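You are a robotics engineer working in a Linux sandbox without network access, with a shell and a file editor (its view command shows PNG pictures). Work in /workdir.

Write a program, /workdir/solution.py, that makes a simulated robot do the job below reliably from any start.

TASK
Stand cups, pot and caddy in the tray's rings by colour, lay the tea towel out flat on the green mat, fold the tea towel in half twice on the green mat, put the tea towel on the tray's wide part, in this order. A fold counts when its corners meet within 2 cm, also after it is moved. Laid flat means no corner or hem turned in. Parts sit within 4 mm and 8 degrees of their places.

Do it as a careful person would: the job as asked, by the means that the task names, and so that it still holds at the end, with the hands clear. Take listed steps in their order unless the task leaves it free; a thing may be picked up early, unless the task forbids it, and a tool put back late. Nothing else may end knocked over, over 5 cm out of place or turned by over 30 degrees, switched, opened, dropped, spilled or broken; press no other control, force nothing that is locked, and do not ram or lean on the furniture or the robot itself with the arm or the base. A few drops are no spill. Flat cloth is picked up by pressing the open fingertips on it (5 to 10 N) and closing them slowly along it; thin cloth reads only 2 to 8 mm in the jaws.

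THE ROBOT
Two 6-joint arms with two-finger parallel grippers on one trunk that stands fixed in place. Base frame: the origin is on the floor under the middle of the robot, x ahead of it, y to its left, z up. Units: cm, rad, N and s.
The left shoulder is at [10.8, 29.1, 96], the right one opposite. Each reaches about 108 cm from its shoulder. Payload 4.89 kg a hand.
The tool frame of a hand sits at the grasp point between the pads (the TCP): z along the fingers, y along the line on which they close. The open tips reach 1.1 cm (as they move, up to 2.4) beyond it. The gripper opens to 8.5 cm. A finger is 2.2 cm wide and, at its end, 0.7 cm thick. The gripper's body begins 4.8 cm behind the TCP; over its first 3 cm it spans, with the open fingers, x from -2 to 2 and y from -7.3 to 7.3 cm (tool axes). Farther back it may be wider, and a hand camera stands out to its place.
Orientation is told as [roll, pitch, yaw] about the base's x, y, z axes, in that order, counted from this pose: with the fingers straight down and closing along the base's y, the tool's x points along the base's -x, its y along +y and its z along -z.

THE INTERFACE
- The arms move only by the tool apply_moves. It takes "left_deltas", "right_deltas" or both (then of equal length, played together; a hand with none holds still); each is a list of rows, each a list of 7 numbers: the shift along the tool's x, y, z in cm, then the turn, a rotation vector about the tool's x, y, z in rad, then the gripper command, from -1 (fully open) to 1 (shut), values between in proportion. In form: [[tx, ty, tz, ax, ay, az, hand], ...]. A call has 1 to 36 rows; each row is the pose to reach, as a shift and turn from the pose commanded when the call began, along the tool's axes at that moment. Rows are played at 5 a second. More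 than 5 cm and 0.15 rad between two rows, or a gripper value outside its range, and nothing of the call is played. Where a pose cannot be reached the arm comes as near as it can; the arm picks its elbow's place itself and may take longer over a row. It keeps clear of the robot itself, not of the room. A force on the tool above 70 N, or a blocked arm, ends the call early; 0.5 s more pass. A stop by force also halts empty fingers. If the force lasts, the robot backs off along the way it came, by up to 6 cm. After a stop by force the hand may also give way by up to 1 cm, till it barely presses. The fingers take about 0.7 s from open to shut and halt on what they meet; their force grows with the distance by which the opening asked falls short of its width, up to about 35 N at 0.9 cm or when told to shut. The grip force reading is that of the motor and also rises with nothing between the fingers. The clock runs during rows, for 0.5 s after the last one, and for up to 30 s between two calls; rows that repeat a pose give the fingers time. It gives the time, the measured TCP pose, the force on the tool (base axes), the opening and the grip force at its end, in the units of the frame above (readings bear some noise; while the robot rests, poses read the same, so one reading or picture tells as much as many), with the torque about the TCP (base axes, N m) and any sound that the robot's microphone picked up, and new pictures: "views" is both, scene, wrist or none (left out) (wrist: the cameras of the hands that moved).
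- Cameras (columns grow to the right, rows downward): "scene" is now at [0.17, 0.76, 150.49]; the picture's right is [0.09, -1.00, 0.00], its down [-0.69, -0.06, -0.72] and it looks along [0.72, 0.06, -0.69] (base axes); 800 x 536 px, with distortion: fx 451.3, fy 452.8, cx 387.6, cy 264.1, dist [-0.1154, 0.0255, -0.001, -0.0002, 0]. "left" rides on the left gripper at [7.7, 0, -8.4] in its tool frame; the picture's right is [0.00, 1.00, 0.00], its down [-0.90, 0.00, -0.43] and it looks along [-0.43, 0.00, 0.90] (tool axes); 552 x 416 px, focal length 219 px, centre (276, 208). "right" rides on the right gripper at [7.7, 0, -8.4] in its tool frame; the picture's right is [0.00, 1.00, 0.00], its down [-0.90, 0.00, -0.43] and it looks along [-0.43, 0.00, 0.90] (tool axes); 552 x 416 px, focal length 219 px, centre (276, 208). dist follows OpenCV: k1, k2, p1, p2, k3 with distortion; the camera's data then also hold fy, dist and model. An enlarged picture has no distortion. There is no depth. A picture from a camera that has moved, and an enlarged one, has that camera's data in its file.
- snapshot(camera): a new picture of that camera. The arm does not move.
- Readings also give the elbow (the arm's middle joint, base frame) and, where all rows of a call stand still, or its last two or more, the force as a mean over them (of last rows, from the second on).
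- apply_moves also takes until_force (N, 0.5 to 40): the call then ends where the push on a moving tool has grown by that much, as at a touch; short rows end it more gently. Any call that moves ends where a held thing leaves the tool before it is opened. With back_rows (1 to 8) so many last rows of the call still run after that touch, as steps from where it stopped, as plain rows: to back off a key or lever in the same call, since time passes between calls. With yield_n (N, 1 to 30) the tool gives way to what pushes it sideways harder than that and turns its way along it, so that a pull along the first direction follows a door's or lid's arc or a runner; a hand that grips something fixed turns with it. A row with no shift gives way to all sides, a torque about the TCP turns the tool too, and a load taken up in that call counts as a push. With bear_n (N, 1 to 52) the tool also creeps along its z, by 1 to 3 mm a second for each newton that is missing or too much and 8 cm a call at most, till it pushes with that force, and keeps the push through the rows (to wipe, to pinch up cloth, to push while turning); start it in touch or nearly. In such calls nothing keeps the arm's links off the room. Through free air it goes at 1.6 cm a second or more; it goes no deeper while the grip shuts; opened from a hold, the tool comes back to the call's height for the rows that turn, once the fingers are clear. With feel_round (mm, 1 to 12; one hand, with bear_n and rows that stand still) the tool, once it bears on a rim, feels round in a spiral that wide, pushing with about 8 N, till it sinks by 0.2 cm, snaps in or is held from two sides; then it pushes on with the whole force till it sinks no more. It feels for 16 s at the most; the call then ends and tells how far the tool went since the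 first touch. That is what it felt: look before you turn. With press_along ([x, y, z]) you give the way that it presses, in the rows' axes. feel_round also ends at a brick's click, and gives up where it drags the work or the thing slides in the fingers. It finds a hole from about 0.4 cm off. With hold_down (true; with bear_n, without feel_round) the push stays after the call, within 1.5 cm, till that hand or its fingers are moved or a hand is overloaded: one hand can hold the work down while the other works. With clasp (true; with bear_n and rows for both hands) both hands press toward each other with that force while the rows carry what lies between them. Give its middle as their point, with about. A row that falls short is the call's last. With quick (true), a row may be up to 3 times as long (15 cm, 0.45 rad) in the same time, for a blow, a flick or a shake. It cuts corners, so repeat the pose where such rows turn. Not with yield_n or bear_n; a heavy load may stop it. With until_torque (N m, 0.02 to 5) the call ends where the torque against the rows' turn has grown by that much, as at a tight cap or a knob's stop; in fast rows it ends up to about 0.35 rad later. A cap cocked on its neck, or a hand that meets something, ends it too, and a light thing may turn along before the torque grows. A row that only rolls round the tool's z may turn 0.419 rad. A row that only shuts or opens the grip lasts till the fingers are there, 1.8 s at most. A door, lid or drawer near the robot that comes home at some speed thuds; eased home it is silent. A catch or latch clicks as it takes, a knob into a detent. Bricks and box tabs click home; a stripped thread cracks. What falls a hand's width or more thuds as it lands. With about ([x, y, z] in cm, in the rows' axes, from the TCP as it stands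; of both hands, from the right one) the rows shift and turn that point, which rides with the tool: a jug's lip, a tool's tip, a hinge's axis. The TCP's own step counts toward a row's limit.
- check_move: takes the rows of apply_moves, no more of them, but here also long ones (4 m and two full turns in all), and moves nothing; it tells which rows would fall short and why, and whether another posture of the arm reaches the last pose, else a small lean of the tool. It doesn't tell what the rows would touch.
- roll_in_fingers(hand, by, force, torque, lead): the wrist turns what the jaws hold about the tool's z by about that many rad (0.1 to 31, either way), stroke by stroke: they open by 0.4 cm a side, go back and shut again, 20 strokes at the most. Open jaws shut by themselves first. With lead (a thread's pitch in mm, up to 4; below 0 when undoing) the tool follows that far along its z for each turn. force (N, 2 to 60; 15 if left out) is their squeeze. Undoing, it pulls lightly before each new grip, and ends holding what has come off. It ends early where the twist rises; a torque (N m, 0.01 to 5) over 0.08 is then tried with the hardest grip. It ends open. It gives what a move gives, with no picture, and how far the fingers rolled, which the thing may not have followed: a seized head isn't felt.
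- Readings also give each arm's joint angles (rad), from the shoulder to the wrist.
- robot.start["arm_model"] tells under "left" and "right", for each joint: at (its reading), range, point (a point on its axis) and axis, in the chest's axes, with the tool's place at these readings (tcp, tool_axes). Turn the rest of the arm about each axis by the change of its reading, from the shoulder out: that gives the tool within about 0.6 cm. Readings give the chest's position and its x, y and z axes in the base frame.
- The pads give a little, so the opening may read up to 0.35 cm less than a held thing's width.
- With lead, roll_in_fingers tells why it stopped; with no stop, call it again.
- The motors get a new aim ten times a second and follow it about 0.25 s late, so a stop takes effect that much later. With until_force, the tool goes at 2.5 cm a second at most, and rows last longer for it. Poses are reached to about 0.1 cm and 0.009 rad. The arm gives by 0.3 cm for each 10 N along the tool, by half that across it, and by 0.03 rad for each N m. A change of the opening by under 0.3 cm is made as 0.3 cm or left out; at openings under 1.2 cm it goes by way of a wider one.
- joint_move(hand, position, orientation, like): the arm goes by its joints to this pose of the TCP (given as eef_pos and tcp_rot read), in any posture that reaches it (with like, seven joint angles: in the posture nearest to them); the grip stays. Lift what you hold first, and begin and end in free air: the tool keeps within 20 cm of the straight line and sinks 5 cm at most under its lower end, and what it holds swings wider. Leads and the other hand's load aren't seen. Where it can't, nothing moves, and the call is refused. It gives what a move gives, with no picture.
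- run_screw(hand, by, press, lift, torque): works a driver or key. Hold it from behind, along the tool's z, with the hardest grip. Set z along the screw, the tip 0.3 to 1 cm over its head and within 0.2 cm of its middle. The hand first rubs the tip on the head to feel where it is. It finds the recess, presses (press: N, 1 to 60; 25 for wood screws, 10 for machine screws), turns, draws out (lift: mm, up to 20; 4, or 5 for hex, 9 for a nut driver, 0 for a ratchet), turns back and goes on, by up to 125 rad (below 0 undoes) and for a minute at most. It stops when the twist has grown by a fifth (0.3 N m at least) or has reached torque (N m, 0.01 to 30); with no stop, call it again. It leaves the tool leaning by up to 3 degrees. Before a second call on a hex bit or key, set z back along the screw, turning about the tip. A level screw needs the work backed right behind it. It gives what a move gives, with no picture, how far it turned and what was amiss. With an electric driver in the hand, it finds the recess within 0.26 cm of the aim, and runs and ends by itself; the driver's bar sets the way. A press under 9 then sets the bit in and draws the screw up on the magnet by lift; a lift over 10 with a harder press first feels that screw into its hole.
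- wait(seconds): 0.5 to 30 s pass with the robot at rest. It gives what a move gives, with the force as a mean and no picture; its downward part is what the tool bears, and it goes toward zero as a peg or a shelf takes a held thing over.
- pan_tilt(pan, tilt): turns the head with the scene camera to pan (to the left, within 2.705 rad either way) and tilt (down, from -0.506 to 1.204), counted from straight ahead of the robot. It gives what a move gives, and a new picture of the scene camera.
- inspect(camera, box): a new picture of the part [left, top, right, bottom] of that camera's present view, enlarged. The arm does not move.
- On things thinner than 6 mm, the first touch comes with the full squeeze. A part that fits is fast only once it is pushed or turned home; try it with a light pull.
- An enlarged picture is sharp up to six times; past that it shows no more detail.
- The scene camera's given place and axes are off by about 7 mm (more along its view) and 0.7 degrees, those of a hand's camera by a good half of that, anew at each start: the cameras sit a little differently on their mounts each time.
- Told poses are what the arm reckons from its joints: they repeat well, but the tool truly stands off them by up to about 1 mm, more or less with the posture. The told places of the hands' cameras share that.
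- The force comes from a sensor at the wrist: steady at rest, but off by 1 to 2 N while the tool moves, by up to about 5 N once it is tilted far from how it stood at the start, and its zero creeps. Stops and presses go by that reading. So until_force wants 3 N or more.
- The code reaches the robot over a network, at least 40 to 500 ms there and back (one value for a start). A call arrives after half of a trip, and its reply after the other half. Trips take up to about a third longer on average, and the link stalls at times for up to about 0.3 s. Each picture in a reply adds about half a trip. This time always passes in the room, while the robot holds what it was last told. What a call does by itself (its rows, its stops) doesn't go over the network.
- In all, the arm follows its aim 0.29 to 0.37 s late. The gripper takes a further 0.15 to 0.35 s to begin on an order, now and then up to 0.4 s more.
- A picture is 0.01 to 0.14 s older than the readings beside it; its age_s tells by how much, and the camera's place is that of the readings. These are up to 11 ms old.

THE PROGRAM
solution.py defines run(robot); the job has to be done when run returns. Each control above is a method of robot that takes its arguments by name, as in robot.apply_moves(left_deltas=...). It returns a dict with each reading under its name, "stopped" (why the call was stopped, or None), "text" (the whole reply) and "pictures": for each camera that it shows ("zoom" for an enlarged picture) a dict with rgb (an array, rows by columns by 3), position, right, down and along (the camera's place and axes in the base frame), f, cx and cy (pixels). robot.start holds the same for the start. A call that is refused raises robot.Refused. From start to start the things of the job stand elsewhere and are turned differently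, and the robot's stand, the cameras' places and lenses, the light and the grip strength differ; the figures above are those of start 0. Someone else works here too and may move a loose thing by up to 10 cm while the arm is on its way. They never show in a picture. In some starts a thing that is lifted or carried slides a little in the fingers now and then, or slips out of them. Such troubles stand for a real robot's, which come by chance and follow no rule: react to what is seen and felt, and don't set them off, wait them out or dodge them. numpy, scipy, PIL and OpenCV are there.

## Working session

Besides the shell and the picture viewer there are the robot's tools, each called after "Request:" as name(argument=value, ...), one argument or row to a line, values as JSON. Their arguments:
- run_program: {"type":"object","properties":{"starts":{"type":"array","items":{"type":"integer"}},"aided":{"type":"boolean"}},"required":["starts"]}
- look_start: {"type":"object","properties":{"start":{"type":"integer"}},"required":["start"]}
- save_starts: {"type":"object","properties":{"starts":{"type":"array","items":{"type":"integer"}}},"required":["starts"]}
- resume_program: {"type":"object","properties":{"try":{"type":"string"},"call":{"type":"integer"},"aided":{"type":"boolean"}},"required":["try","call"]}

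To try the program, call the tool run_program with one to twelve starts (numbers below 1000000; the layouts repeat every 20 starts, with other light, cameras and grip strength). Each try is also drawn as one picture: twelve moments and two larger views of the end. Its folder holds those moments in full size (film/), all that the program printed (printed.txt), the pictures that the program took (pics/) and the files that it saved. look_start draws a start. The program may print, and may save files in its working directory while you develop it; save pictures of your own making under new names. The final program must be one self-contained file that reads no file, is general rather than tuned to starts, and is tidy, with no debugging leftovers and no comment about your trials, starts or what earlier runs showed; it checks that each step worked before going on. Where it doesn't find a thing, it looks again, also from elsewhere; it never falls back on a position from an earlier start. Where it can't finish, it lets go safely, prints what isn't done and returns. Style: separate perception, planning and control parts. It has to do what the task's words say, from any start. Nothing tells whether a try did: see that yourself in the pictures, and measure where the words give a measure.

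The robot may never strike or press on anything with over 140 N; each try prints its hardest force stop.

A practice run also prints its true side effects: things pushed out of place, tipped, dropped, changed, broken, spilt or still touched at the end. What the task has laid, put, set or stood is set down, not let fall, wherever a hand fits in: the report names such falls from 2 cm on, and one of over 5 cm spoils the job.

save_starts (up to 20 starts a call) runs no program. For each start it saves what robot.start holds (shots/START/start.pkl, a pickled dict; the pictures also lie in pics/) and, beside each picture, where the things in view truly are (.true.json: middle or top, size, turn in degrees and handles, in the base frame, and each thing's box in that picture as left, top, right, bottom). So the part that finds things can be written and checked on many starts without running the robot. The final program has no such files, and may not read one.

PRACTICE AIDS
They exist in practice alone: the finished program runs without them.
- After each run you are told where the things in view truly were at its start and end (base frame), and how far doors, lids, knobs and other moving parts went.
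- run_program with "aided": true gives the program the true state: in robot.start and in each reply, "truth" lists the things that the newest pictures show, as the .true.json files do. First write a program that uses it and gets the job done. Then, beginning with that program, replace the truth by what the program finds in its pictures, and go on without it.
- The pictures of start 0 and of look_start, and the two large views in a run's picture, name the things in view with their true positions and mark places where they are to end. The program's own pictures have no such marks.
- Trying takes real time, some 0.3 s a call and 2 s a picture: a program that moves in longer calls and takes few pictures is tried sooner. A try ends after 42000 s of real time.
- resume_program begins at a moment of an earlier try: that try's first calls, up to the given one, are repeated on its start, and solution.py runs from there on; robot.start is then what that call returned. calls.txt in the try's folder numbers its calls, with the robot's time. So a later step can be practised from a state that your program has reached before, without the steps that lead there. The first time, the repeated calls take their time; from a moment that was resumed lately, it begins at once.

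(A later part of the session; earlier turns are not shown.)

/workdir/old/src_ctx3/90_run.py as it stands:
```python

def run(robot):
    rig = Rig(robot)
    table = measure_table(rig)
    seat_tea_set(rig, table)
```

```bash
cd /workdir; wc -l src/*.py; ls runs | tail -15
```

```text
    16 src/00_head.py
   190 src/10_geometry.py
   144 src/20_camera.py
   131 src/22_mat.py
   120 src/24_outlines.py
   223 src/26_things.py
   191 src/30_towel.py
   106 src/40_reach.py
   102 src/42_grasps.py
   151 src/44_pinches.py
    87 src/45_strokes.py
   131 src/46_tracks.py
   148 src/60_rig.py
   100 src/62_cloth.py
   108 src/70_table.py
   161 src/72_tea_set.py
   116 src/74_towel.py
   112 src/75_flat.py
   161 src/76_folds.py
    34 src/90_run.py
  2532 total
035_start37
036_start37
037_start37
038_start60
038_start61
038_start62
038_start63
038_start64
038_start65
038_start66
038_start67
038_start68
038_start69
038_start70
038_start71
```

```bash
cd /workdir; cat src/76_folds.py src/90_run.py
```

```text
# ======================================================================================
# The job: folding the towel in half twice
# ======================================================================================

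def fold_first(rig, table, flat):
    """Halves the towel's length: lifts it by its middle line so that the halves hang together,
    and lays them out with the crease on the left. Returns a new look at it.

    The hands lean with the cloth: round a sharp bend at the fingers, the halves would shift.
    """
    pinches = plan_crease(rig.arms, flat, table.z)
    take_cloth(rig, pinches, table.clear_z)
    hold, hang, lean = Hold(pinches), TOWEL_LENGTH / 2 - 0.7, 0.6
    hold.span -= 0.2
    travel, x, base = hang + 10.5, flat_middle(table)[0] - 1.5, rig.arms["right"].base
    in_reach = base[1] + math.sqrt(max(88.0 ** 2 - (x + hold.span / 2 - base[0]) ** 2, 0.0))
    first = np.array([x, np.clip(in_reach, table.mat.centre[1], table.left_y - 6.0) - travel])
    carry_cloth(rig, hold.paths(hold.lifting(first, math.pi, table.z, hang + 2.8)), STEADY)
    carry_cloth(rig, hold.paths([
        (first + gone * LEFTWARD, table.z + height, math.pi, -lean * min(gone / hang, 1.0) * LEFTWARD)
        for gone, height in laying_track(hang, travel, 1.0 + lean)[1:]]), 2.5)
    release_cloth(rig, HANDS, table.clear_z)
    half = look_at_mat(rig, table)
    if not half.is_folded_to(TOWEL_WIDTH, TOWEL_LENGTH / 2, 1.2):
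        raise Trouble("the towel's corners do not meet after the first fold")
    for corner in half.corners[:2]:
        scoop_cloth(rig, {"right": plan_scoop(rig.arms["right"], corner, table.z + 0.5)}, table.clear_z)
    return half


def grip_near_hems(rig, table, half):
    """Slides the half-folded towel till its near hems hang over the table's edge and takes both
    by their faces, which a pinch from above can't. Returns the grips."""
    goal = np.array([table.edge_x - OVERHANG + TOWEL_WIDTH,
                     min(table.left_y - 2.0 - TOWEL_LENGTH / 4, 0.0)])
    for _ in range(5):
        if half.area < 0.3 * TOWEL_AREA or abs(half.quadrangle.breadths[0] - TOWEL_LENGTH / 2) > 1.5:
            break
        outline = half.quadrangle
        if (np.abs(outline.point(1, 0) - goal) > (0.6, 2.0)).any() or abs(outline.heading) > 0.035:
            half = hang_over_edge(rig, table, half, goal[1])
            continue
        grips = plan_hem_grips(outline.point(-1, 0)[1], outline.breadths[1] - 4.6, table.z)
        if take_hem(rig, grips, hem_approach(table.edge_x, OVERHANG + 0.1, 2.7, 0.42), table.clear_z):
            return grips
        half = look_at_mat(rig, table)
    raise Trouble("the half-folded towel's hems could not be gripped")


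def sight_far_hem(rig, table, hand, expected_x):
    """Where the far hem lies ahead of a hand that has the near one in the air."""
    patch = Rectangle(np.array([expected_x - 1.0, rig.tip(hand)[1] - SIDE[hand]]), AHEAD, 12.0, 4.0)
    view = rig.look(hand, at_height(patch.corners(2.0), table.z))
    xs = TowelView(view, patch, table.z + 0.1, is_green).outline[:, 0]
    if len(xs) == 0 or abs(xs.max() - expected_x) > 3.0:
        return expected_x
    return np.median(xs[xs > xs.max() - 0.8])


def fold_second(rig, table, half):
    """Halves the towel's width: carries the near hems over to the far ones. Returns a new look.

    Drawn taut toward the robot, the cloth's length up to the far hem tells how much of it the
    jaws hold. The open end's layers may lie a little apart; then their middle counts.
    """
    layers_apart = np.array([0.0, max(half.quadrangle.depths[0] - half.quadrangle.depths[1], 0.0)])
    grips = grip_near_hems(rig, table, half)
    taut_x, usual_length = max(table.edge_x - 6.2, NEAREST_TIP_X), TOWEL_WIDTH - 3.4
    carry_cloth(rig, grip_paths(grips, [(taut_x, 3.0, 0.95, 0.0)]), GENTLE)
    stretch = pull_taut(rig, TOWEL_LENGTH / 2, 0.15) - 0.5 - grips["left"].lane + grips["right"].lane
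    for hand, grip in grips.items():
        grip.lane += SIDE[hand] * stretch / 2
    crease_x, radius = taut_x + usual_length - TOWEL_WIDTH / 2, usual_length + 0.9 - TOWEL_WIDTH / 2
    carry_cloth(rig, grip_paths(grips, [(crease_x - 0.58 * radius, 0.58 * radius, 1.1, 0.0),
                                        (crease_x, 0.95 * radius, 1.55, 0.0)]), 1.5)
    far_x = np.array([sight_far_hem(rig, table, hand, taut_x + usual_length)
                      for hand in HANDS]) - layers_apart / 2
    last_x = 2 * far_x - taut_x - TOWEL_WIDTH - 0.3
    pitch = steepest_pitch(rig.arms, grips, last_x, 1.9, 2.15)
    carry_cloth(rig, grip_paths(grips, [(last_x - 0.4 * radius, 0.6 * radius, min(pitch, 1.9), 0.0),
                                        (last_x, 1.9, pitch, 0.0)]), 1.2)
    opening, wiping = hem_release(last_x, pitch, far_x)
    work_jaws(rig, grips, opening)
    rig.move(grip_paths(grips, wiping), 0.35)
    rig.rise(HANDS, table.clear_z)
    packet = look_at_mat(rig, table)
    if not packet.is_folded_to(TOWEL_LENGTH / 2, TOWEL_WIDTH / 2, 1.2):
        raise Trouble("the towel's corners do not meet after the second fold")
    return packet


# ======================================================================================
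# The job: putting the folded towel on the tray
# ======================================================================================

def sight_tray(rig, table, tea_set):
    """Looks with the head whether the tray still stands where it did, and notes it if not."""
    view = rig.look("scene", at_height(tea_set.tray.footprint.corners(8.0), table.z))
    if refine_tray([view], tea_set.tray, tea_set.things)[1] < 0.35:
        tea_set.tray = find_tray([view], *table.tray_side, table.z) or tea_set.tray


def grip_closed_end(rig, table, packet, swing):
    """Turns and slides the packet till its closed end hangs over the table's edge, and takes that
    end by its faces. A pinch would raise a pleat and let the layers shift. Returns the grip."""
    middle, angle = packet.quadrangle.point(0, 0), packet.quadrangle.bearing - math.pi
    goal_x = table.edge_x - PACKET_OVERHANG + TOWEL_LENGTH / 4
    for _ in range(5):
        if abs(middle[0] - goal_x) > 0.7 or abs(angle) > 0.06:
            stroke = plan_packet_overhang(rig.arms["left"], middle, angle, table.edge_x, table.z + 0.3)
            slide_cloth(rig, {"left": stroke}, WIDE_OPENING, table.clear_z)
        else:
            grip = FaceGrip(table.z, AHEAD, middle[1], swing, -1)
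            approach = hem_approach(table.edge_x, PACKET_OVERHANG, 1.9, 0.33)
            if take_hem(rig, {"left": grip}, approach, table.clear_z):
                return grip
        packet = look_at_mat(rig, table)
        if packet.area < 0.1 * TOWEL_AREA or abs(packet.quadrangle.breadths[0] - TOWEL_WIDTH / 2) > 1.5:
            break
        angle = packet.quadrangle.heading
        middle = packet.quadrangle.point(1, 0) - TOWEL_LENGTH / 4 * heading(angle)
    raise Trouble("the folded towel could not be gripped")


def look_at_wide_part(rig, tray):
    place = tray.wide_part
    rig.preset(["left"], FULLY_OPEN)
    rig.go("left", rig.arms["left"].viewpoint(at_height(place.centre, tray.floor_z), 38.0))
    return TowelView(rig.look("left", at_height(place.corners(2.0), tray.floor_z)), place,
                     tray.floor_z + 0.2, is_brownish)


def put_on_tray(rig, table, tea_set, packet):
    rig.park(HANDS)
    sight_tray(rig, table, tea_set)
    over_tray, laying, letting_go = plan_packet_lay(rig.arms["left"], tea_set.tray, table.farthest_x)
    at_edge = grip_closed_end(rig, table, packet, over_tray.swing)
    carry_cloth(rig, grip_paths({"left": at_edge}, [
        (table.edge_x + x, height, 0.7, 0.0) for x, height in ((-1.0, 8.0), (6.0, 17.0), (12.0, 27.0))]), 2.0)
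    for stations, pace in ((laying[:1], 2.0), (laying[1:3], 1.5), (laying[3:], 1.2)):
        carry_cloth(rig, grip_paths({"left": over_tray}, stations), pace)
    work_jaws(rig, {"left": over_tray}, letting_go)
    rig.rise(["left"], table.clear_z)
    if not look_at_wide_part(rig, tea_set.tray).is_folded_to(TOWEL_LENGTH / 2, TOWEL_WIDTH / 2, 1.3):
        raise Trouble("the towel does not lie folded on the tray")


def fold_onto_tray(rig, table, tea_set):
    """Spreads, folds and moves the towel; begins anew if a fold or the move goes wrong."""
    for _ in range(8):
        flat = lay_flat(rig, table, tea_set)
        try:
            packet = fold_second(rig, table, fold_first(rig, table, flat))
            put_on_tray(rig, table, tea_set, packet)
            return
        except Trouble as trouble:
            print(f"Beginning anew with the towel: {trouble}.")
            free_hands(rig, table)
    raise Trouble("the towel could not be folded and put on the tray")


# ======================================================================================
# The job as a whole
# ======================================================================================

def withdraw(rig):
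    """Opens the jaws where they are and takes the hands up and away."""
    for hand in HANDS:
        try:
            if rig.asked[hand] < rig.opening(hand) - 0.07:
                rig.grip([hand], min(rig.opening(hand) + 2.0, FULLY_OPEN))
            rig.rise([hand], PARKED[hand].position[2] - 10.0)
            rig.park([hand])
        except Trouble as trouble:
            print(f"The {hand} hand could not be taken away: {trouble}.")


def run(robot):
    rig = Rig(robot)
    to_do = ["stand cups, pot and caddy in their rings",
             "spread the towel, fold it twice and put it on the tray",
             "make sure that cups, pot and caddy still stand in their rings"]
    try:
        table = measure_table(rig)
        tea_set = seat_tea_set(rig, table)
        del to_do[0]
        fold_onto_tray(rig, table, tea_set)
        del to_do[0]
        seat_tea_set(rig, table, tea_set)
        print("Done.")
    except Trouble as trouble:
        print(f"Stopped: {trouble}. Not done: {'; '.join(to_do)}.")
    withdraw(rig)
```

```bash
cd /workdir; cat src/46_tracks.py src/62_cloth.py
```

```text
# ======================================================================================
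# Planning: the paths that lay, fold and drag the towel
# ======================================================================================

@dataclass
class Hold:
    """Two pinches that are carried as one. A bearing is that from the right one to the left."""
    pinches: dict

    def __post_init__(self):
        left, right = (self.pinches[hand].spot for hand in HANDS)
        self.middle, self.bearing = (left + right) / 2, angle_of(left - right)
        self.span = distance(left, right)

    def paths(self, stations):
        """Each hand's poses at stations of middle, z, bearing and, if given, lean."""
        return {hand: [pinch.at(middle + SIDE[hand] * self.span / 2 * heading(bearing), z,
                                wrap(bearing - self.bearing), *lean)
                       for middle, z, bearing, *lean in stations]
                for hand, pinch in self.pinches.items()}

    def lifting(self, middle, bearing, table_z, height):
        """Stations that lift the cloth clear and then bring it over another place."""
        return [(self.middle + gone * (middle - self.middle), table_z + risen * height,
                 self.bearing + gone * wrap(bearing - self.bearing))
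                for gone, risen in ((0.0, 0.3), (0.1, 0.8), (0.5, 1.0), (1.0, 1.0))]


def laying_track(hang, travel, last_height, glide=9.0):
    """(Distance gone, height) of a hand that lays hanging cloth out behind itself.

    The tail starts well clear and glides onto the table at a shallow angle, so that it isn't
    turned under. At the end the cloth is dragged a little, which smooths it.
    """
    return [(0.0, hang + 2.8), (glide, hang - 0.3 * glide + 1.1),
            (min(0.85 * hang + 0.67 * glide, travel - 4.0), 0.2 * hang + 1.0),
            (travel - 2.0, last_height + 1.0), (travel, last_height)]


@dataclass
class FaceGrip:
    """A hand with its pads along a hem, beyond which the cloth lies in the direction `way`.

    It keeps to a lane that far left of the origin, points by `swing` to the left of the way and
    has its camera on one `side`. A station is the distance along the way and the height over the
    table of the lower fingertip, the fingers' pitch down from level, and the opening.
    """
    table_z: float
    way: np.ndarray
    lane: float
    swing: float
    side: int

    def pose(self, gone, height, pitch, opening):
        azimuth = angle_of(self.way) + self.swing
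        level = Pose(np.zeros(3), azimuth - self.side * math.pi / 2, math.pi / 2 * heading(azimuth))
        axes = turn(at_height(pitch * left_of(self.way), 0.0)) @ level.axes
        tip = at_height(gone * self.way + self.lane * left_of(self.way), self.table_z + height)
        return Pose.from_axes(tip - axes @ (0.0, -self.side * opening / 2, tip_reach(opening)),
                              axes, level.yaw)


def grip_paths(grips, stations):
    """Each hand's poses at stations, whose distance may be one for each hand."""
    return {hand: [grip.pose(np.broadcast_to(gone, len(grips))[index], *rest)
                   for gone, *rest in stations] for index, (hand, grip) in enumerate(grips.items())}


def plan_hem_grips(middle_y, span, table_z):
    """Grips of both hands on a near hem. The hands point a little toward each other, which keeps
    the elbows apart, and to the side on which the hem lies, which spares the wrists."""
    return {hand: FaceGrip(table_z, AHEAD, middle_y + side * span / 2,
                           np.clip(middle_y / 42 - 0.22 * side, -0.22, 0.22), side)
            for hand, side in SIDE.items()}


def steepest_pitch(arms, grips, x, height, most):
    """How far, up to most, the hands can be pitched with their shut fingertips at a place."""
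    for pitch in np.arange(most, math.pi / 2, -0.03):
        paths = grip_paths(grips, [(x, height, pitch, 0.0)])
        if all(arms[hand].reaches(paths[hand][0], 0.8) for hand in grips):
            return pitch
    return math.pi / 2


def hem_approach(edge_x, overhang, under, pitch):
    """Stations that bring the open jaws round the table's edge, the lower fingers passing beneath
    a hem that hangs there and that far under the table; that then lift the hem on those fingers;
    and that shut on it. Any slack left in it would be pinched into a pleat."""
    low = -overhang - 0.55 - (under + 0.3) * math.tan(pitch)
    around = [(-8.0, 13.0, 1.3), (-8.0, 5.0, 1.3), (-6.5, -2.0, 1.0), (-1.5, low + 0.4, pitch + 0.04)]
    lifting = [(under, low, pitch), (under, low + 1.0, pitch), (-0.2, -3.5, pitch + 0.02),
               (-1.8, -1.5, pitch + 0.06)]
    around, lifting = ([(edge_x + x, *rest, FULLY_OPEN) for x, *rest in part]
                       for part in (around, lifting))
    shut = (edge_x - 1.4, 1.0, 0.65, 0.0)
    return around, lifting, [*np.linspace(lifting[-1], shut, 11)[1:], shut, shut, shut]


def hem_release(x, pitch, far_x):
    """Stations that open the jaws while the hands come upright; and that then wipe the held flap
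    down with the near fingers, up to far_x."""
    shares_and_openings = [(0.0, 1.3)] * 3 + [(0.1, 1.8), (0.25, 2.4), (0.45, 3.0), (0.65, 3.6),
                                              (0.85, 4.2), (1.0, 4.5), (1.0, 4.5)]
    opening = [(x, 2.0, pitch + share * (math.pi / 2 - pitch), width)
               for share, width in shares_and_openings]
    return opening, [(far_x - back, height, math.pi / 2, 4.5)
                     for back, height in ((1.8, 1.5), (0.5, 1.0), (0.5, 0.4))]


def plan_packet_lay(arm, tray, farthest_x):
    """The grip with which to lay the hanging packet out in the wide part; the stations for that;
    and those that let go. Its tail is drawn along as it lands, so that it isn't turned under."""
    place = tray.wide_part
    way = place.along * np.sign(place.along @ (AHEAD - LEFTWARD))
    middle, hang = place.centre @ way, TOWEL_LENGTH / 2 - 4.1
    last = middle - TOWEL_LENGTH / 4 + 3.9
    letting_go = [*((last, 1.8, 1.0, opening) for opening in (1.3, 1.3, 1.3, 1.8, 2.4, 2.4)),
                  *np.linspace((last, 1.8, 1.0, 2.4), (last - 3.6, 2.0, 1.0, 2.4), 9)[1:]]
    for swing, beyond in itertools.product(np.arange(0.0, 0.31, 0.05), np.arange(11.5, 6.0, -0.25)):
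        grip, first = FaceGrip(tray.table_z, way, place.centre @ left_of(way), swing, -1), middle + beyond
        laying = [(*station, 0.0) for station in (
            (middle, hang + 9.5, 0.6), (first, hang + 4.0, 0.6), (first, hang + 1.8, 0.6),
            (first - 7.0, hang - 0.6, 0.6), (last + 0.35 * (first - last), 0.62 * hang, 0.8),
            (last + 1.5, 5.0, 1.0), (last, 1.8, 1.0))]
        if all(arm.reaches(pose) and pose.place_of(SHUT_TIP)[0] < farthest_x
               for pose in itertools.starmap(grip.pose, laying + letting_go)):
            return grip, laying, letting_go
    raise Trouble("the tray's wide part is out of reach")


# ======================================================================================
# Control: pinching, stretching, sliding and letting go of cloth
# ======================================================================================

PINCH_PRESS, SLIDE_PRESS = 8.0, 5.0


def set_fingertips_down(rig, poses, clear_z):
    """Brings the hands by way of a clear height to just above the poses; an idle one makes room."""
    rig.rise(HANDS, clear_z, BRISK)
    rig.park([hand for hand in HANDS if hand not in poses])
    rig.move({hand: [pose.raised_to(clear_z), pose.shifted(3.5 * UP)]
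              for hand, pose in poses.items()})
    rig.move({hand: [pose.shifted(0.4 * UP)] for hand, pose in poses.items()}, GENTLE)


def holds_cloth(rig, hand):
    return rig.asked[hand] == 0.0 and 0.06 < rig.opening(hand) < 2.2


def check_hold(rig, hands):
    if not all(holds_cloth(rig, hand) for hand in hands):
        raise Trouble("the towel is not between the fingers")


def take_cloth(rig, pinches, clear_z):
    """Presses the open fingertips on the cloth, shuts them and checks that they hold it."""
    for hand, pinch in pinches.items():
        rig.preset([hand], pinch.opening)
    set_fingertips_down(rig, {hand: pinch.pose for hand, pinch in pinches.items()}, clear_z)
    rig.shut_on_ground(pinches, PINCH_PRESS)
    check_hold(rig, pinches)


def carry_cloth(rig, paths, pace):
    rig.move(paths, pace)
    check_hold(rig, paths)


def pull_taut(rig, longest, pace):
    """Moves the hands apart along y until the cloth between them is taut; returns its span."""
    def span():
        return rig.tip("left")[1] - rig.tip("right")[1]

    shift = at_height(LEFTWARD * max(longest - span(), 0.0) / 2, 0.0)
    paths = {hand: [rig.pose(hand), rig.pose(hand).shifted(SIDE[hand] * shift)] for hand in HANDS}
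    rig.play(path_rows(paths, pace), until_force=3.0)
    check_hold(rig, HANDS)
    return span()


def release_cloth(rig, hands, clear_z):
    """Opens the jaws if they are shut and draws the fingers back along themselves, then up."""
    rig.grip([hand for hand in hands if rig.asked[hand] < 2.8], 2.8)
    rig.move({hand: [pose.shifted(-5.0 * pose.axes[:, 2])]
              for hand in hands for pose in [rig.pose(hand)]}, 2.0)
    rig.rise(hands, clear_z, BRISK)


def slide_cloth(rig, strokes, opening, clear_z, pace=GENTLE):
    """Presses the open fingertips on the cloth and slides it along strokes."""
    rig.preset(strokes, opening)
    set_fingertips_down(rig, {hand: poses[0] for hand, poses in strokes.items()}, clear_z)
    rows = path_rows(strokes, pace)
    for first in range(0, min(map(len, rows.values())), 32):
        above = {hand: (rig.pose(hand).position - rows[hand][first].position) * UP for hand in rows}
        rig.play({hand: [rig.pose(hand)] * 4 + [pose.shifted(above[hand]) for pose in poses[first:][:32]]
                  for hand, poses in rows.items()}, bear_n=SLIDE_PRESS)
    rig.rise(strokes, clear_z)


def scoop_cloth(rig, strokes, clear_z):
    """Takes the open fingertips along strokes without pressing."""
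    rig.preset(strokes, PINCH_OPENING)
    set_fingertips_down(rig, {hand: poses[0] for hand, poses in strokes.items()}, clear_z)
    rig.move(strokes, 0.4)
    rig.rise(strokes, clear_z)


def work_jaws(rig, grips, stations):
    """Plays one row for each station of face grips, with the opening that it tells."""
    rig.preset(grips, stations[-1][-1])
    rig.play(grip_paths(grips, stations), [opening for *_, opening in stations])


def take_hem(rig, grips, approach, clear_z):
    """Takes a hem that hangs over the table's edge by its faces; tells whether all hands have it."""
    around, lifting, shutting = approach
    rig.park([hand for hand in HANDS if hand not in grips])
    rig.preset(grips, FULLY_OPEN)
    rig.move(grip_paths(grips, around[:1]))
    rig.move(grip_paths(grips, around[1:]), STEADY)
    rig.move(grip_paths(grips, lifting), 0.7)
    work_jaws(rig, grips, shutting)
    if all(holds_cloth(rig, hand) for hand in grips):
        return True
    release_cloth(rig, grips, clear_z)
    return False
```

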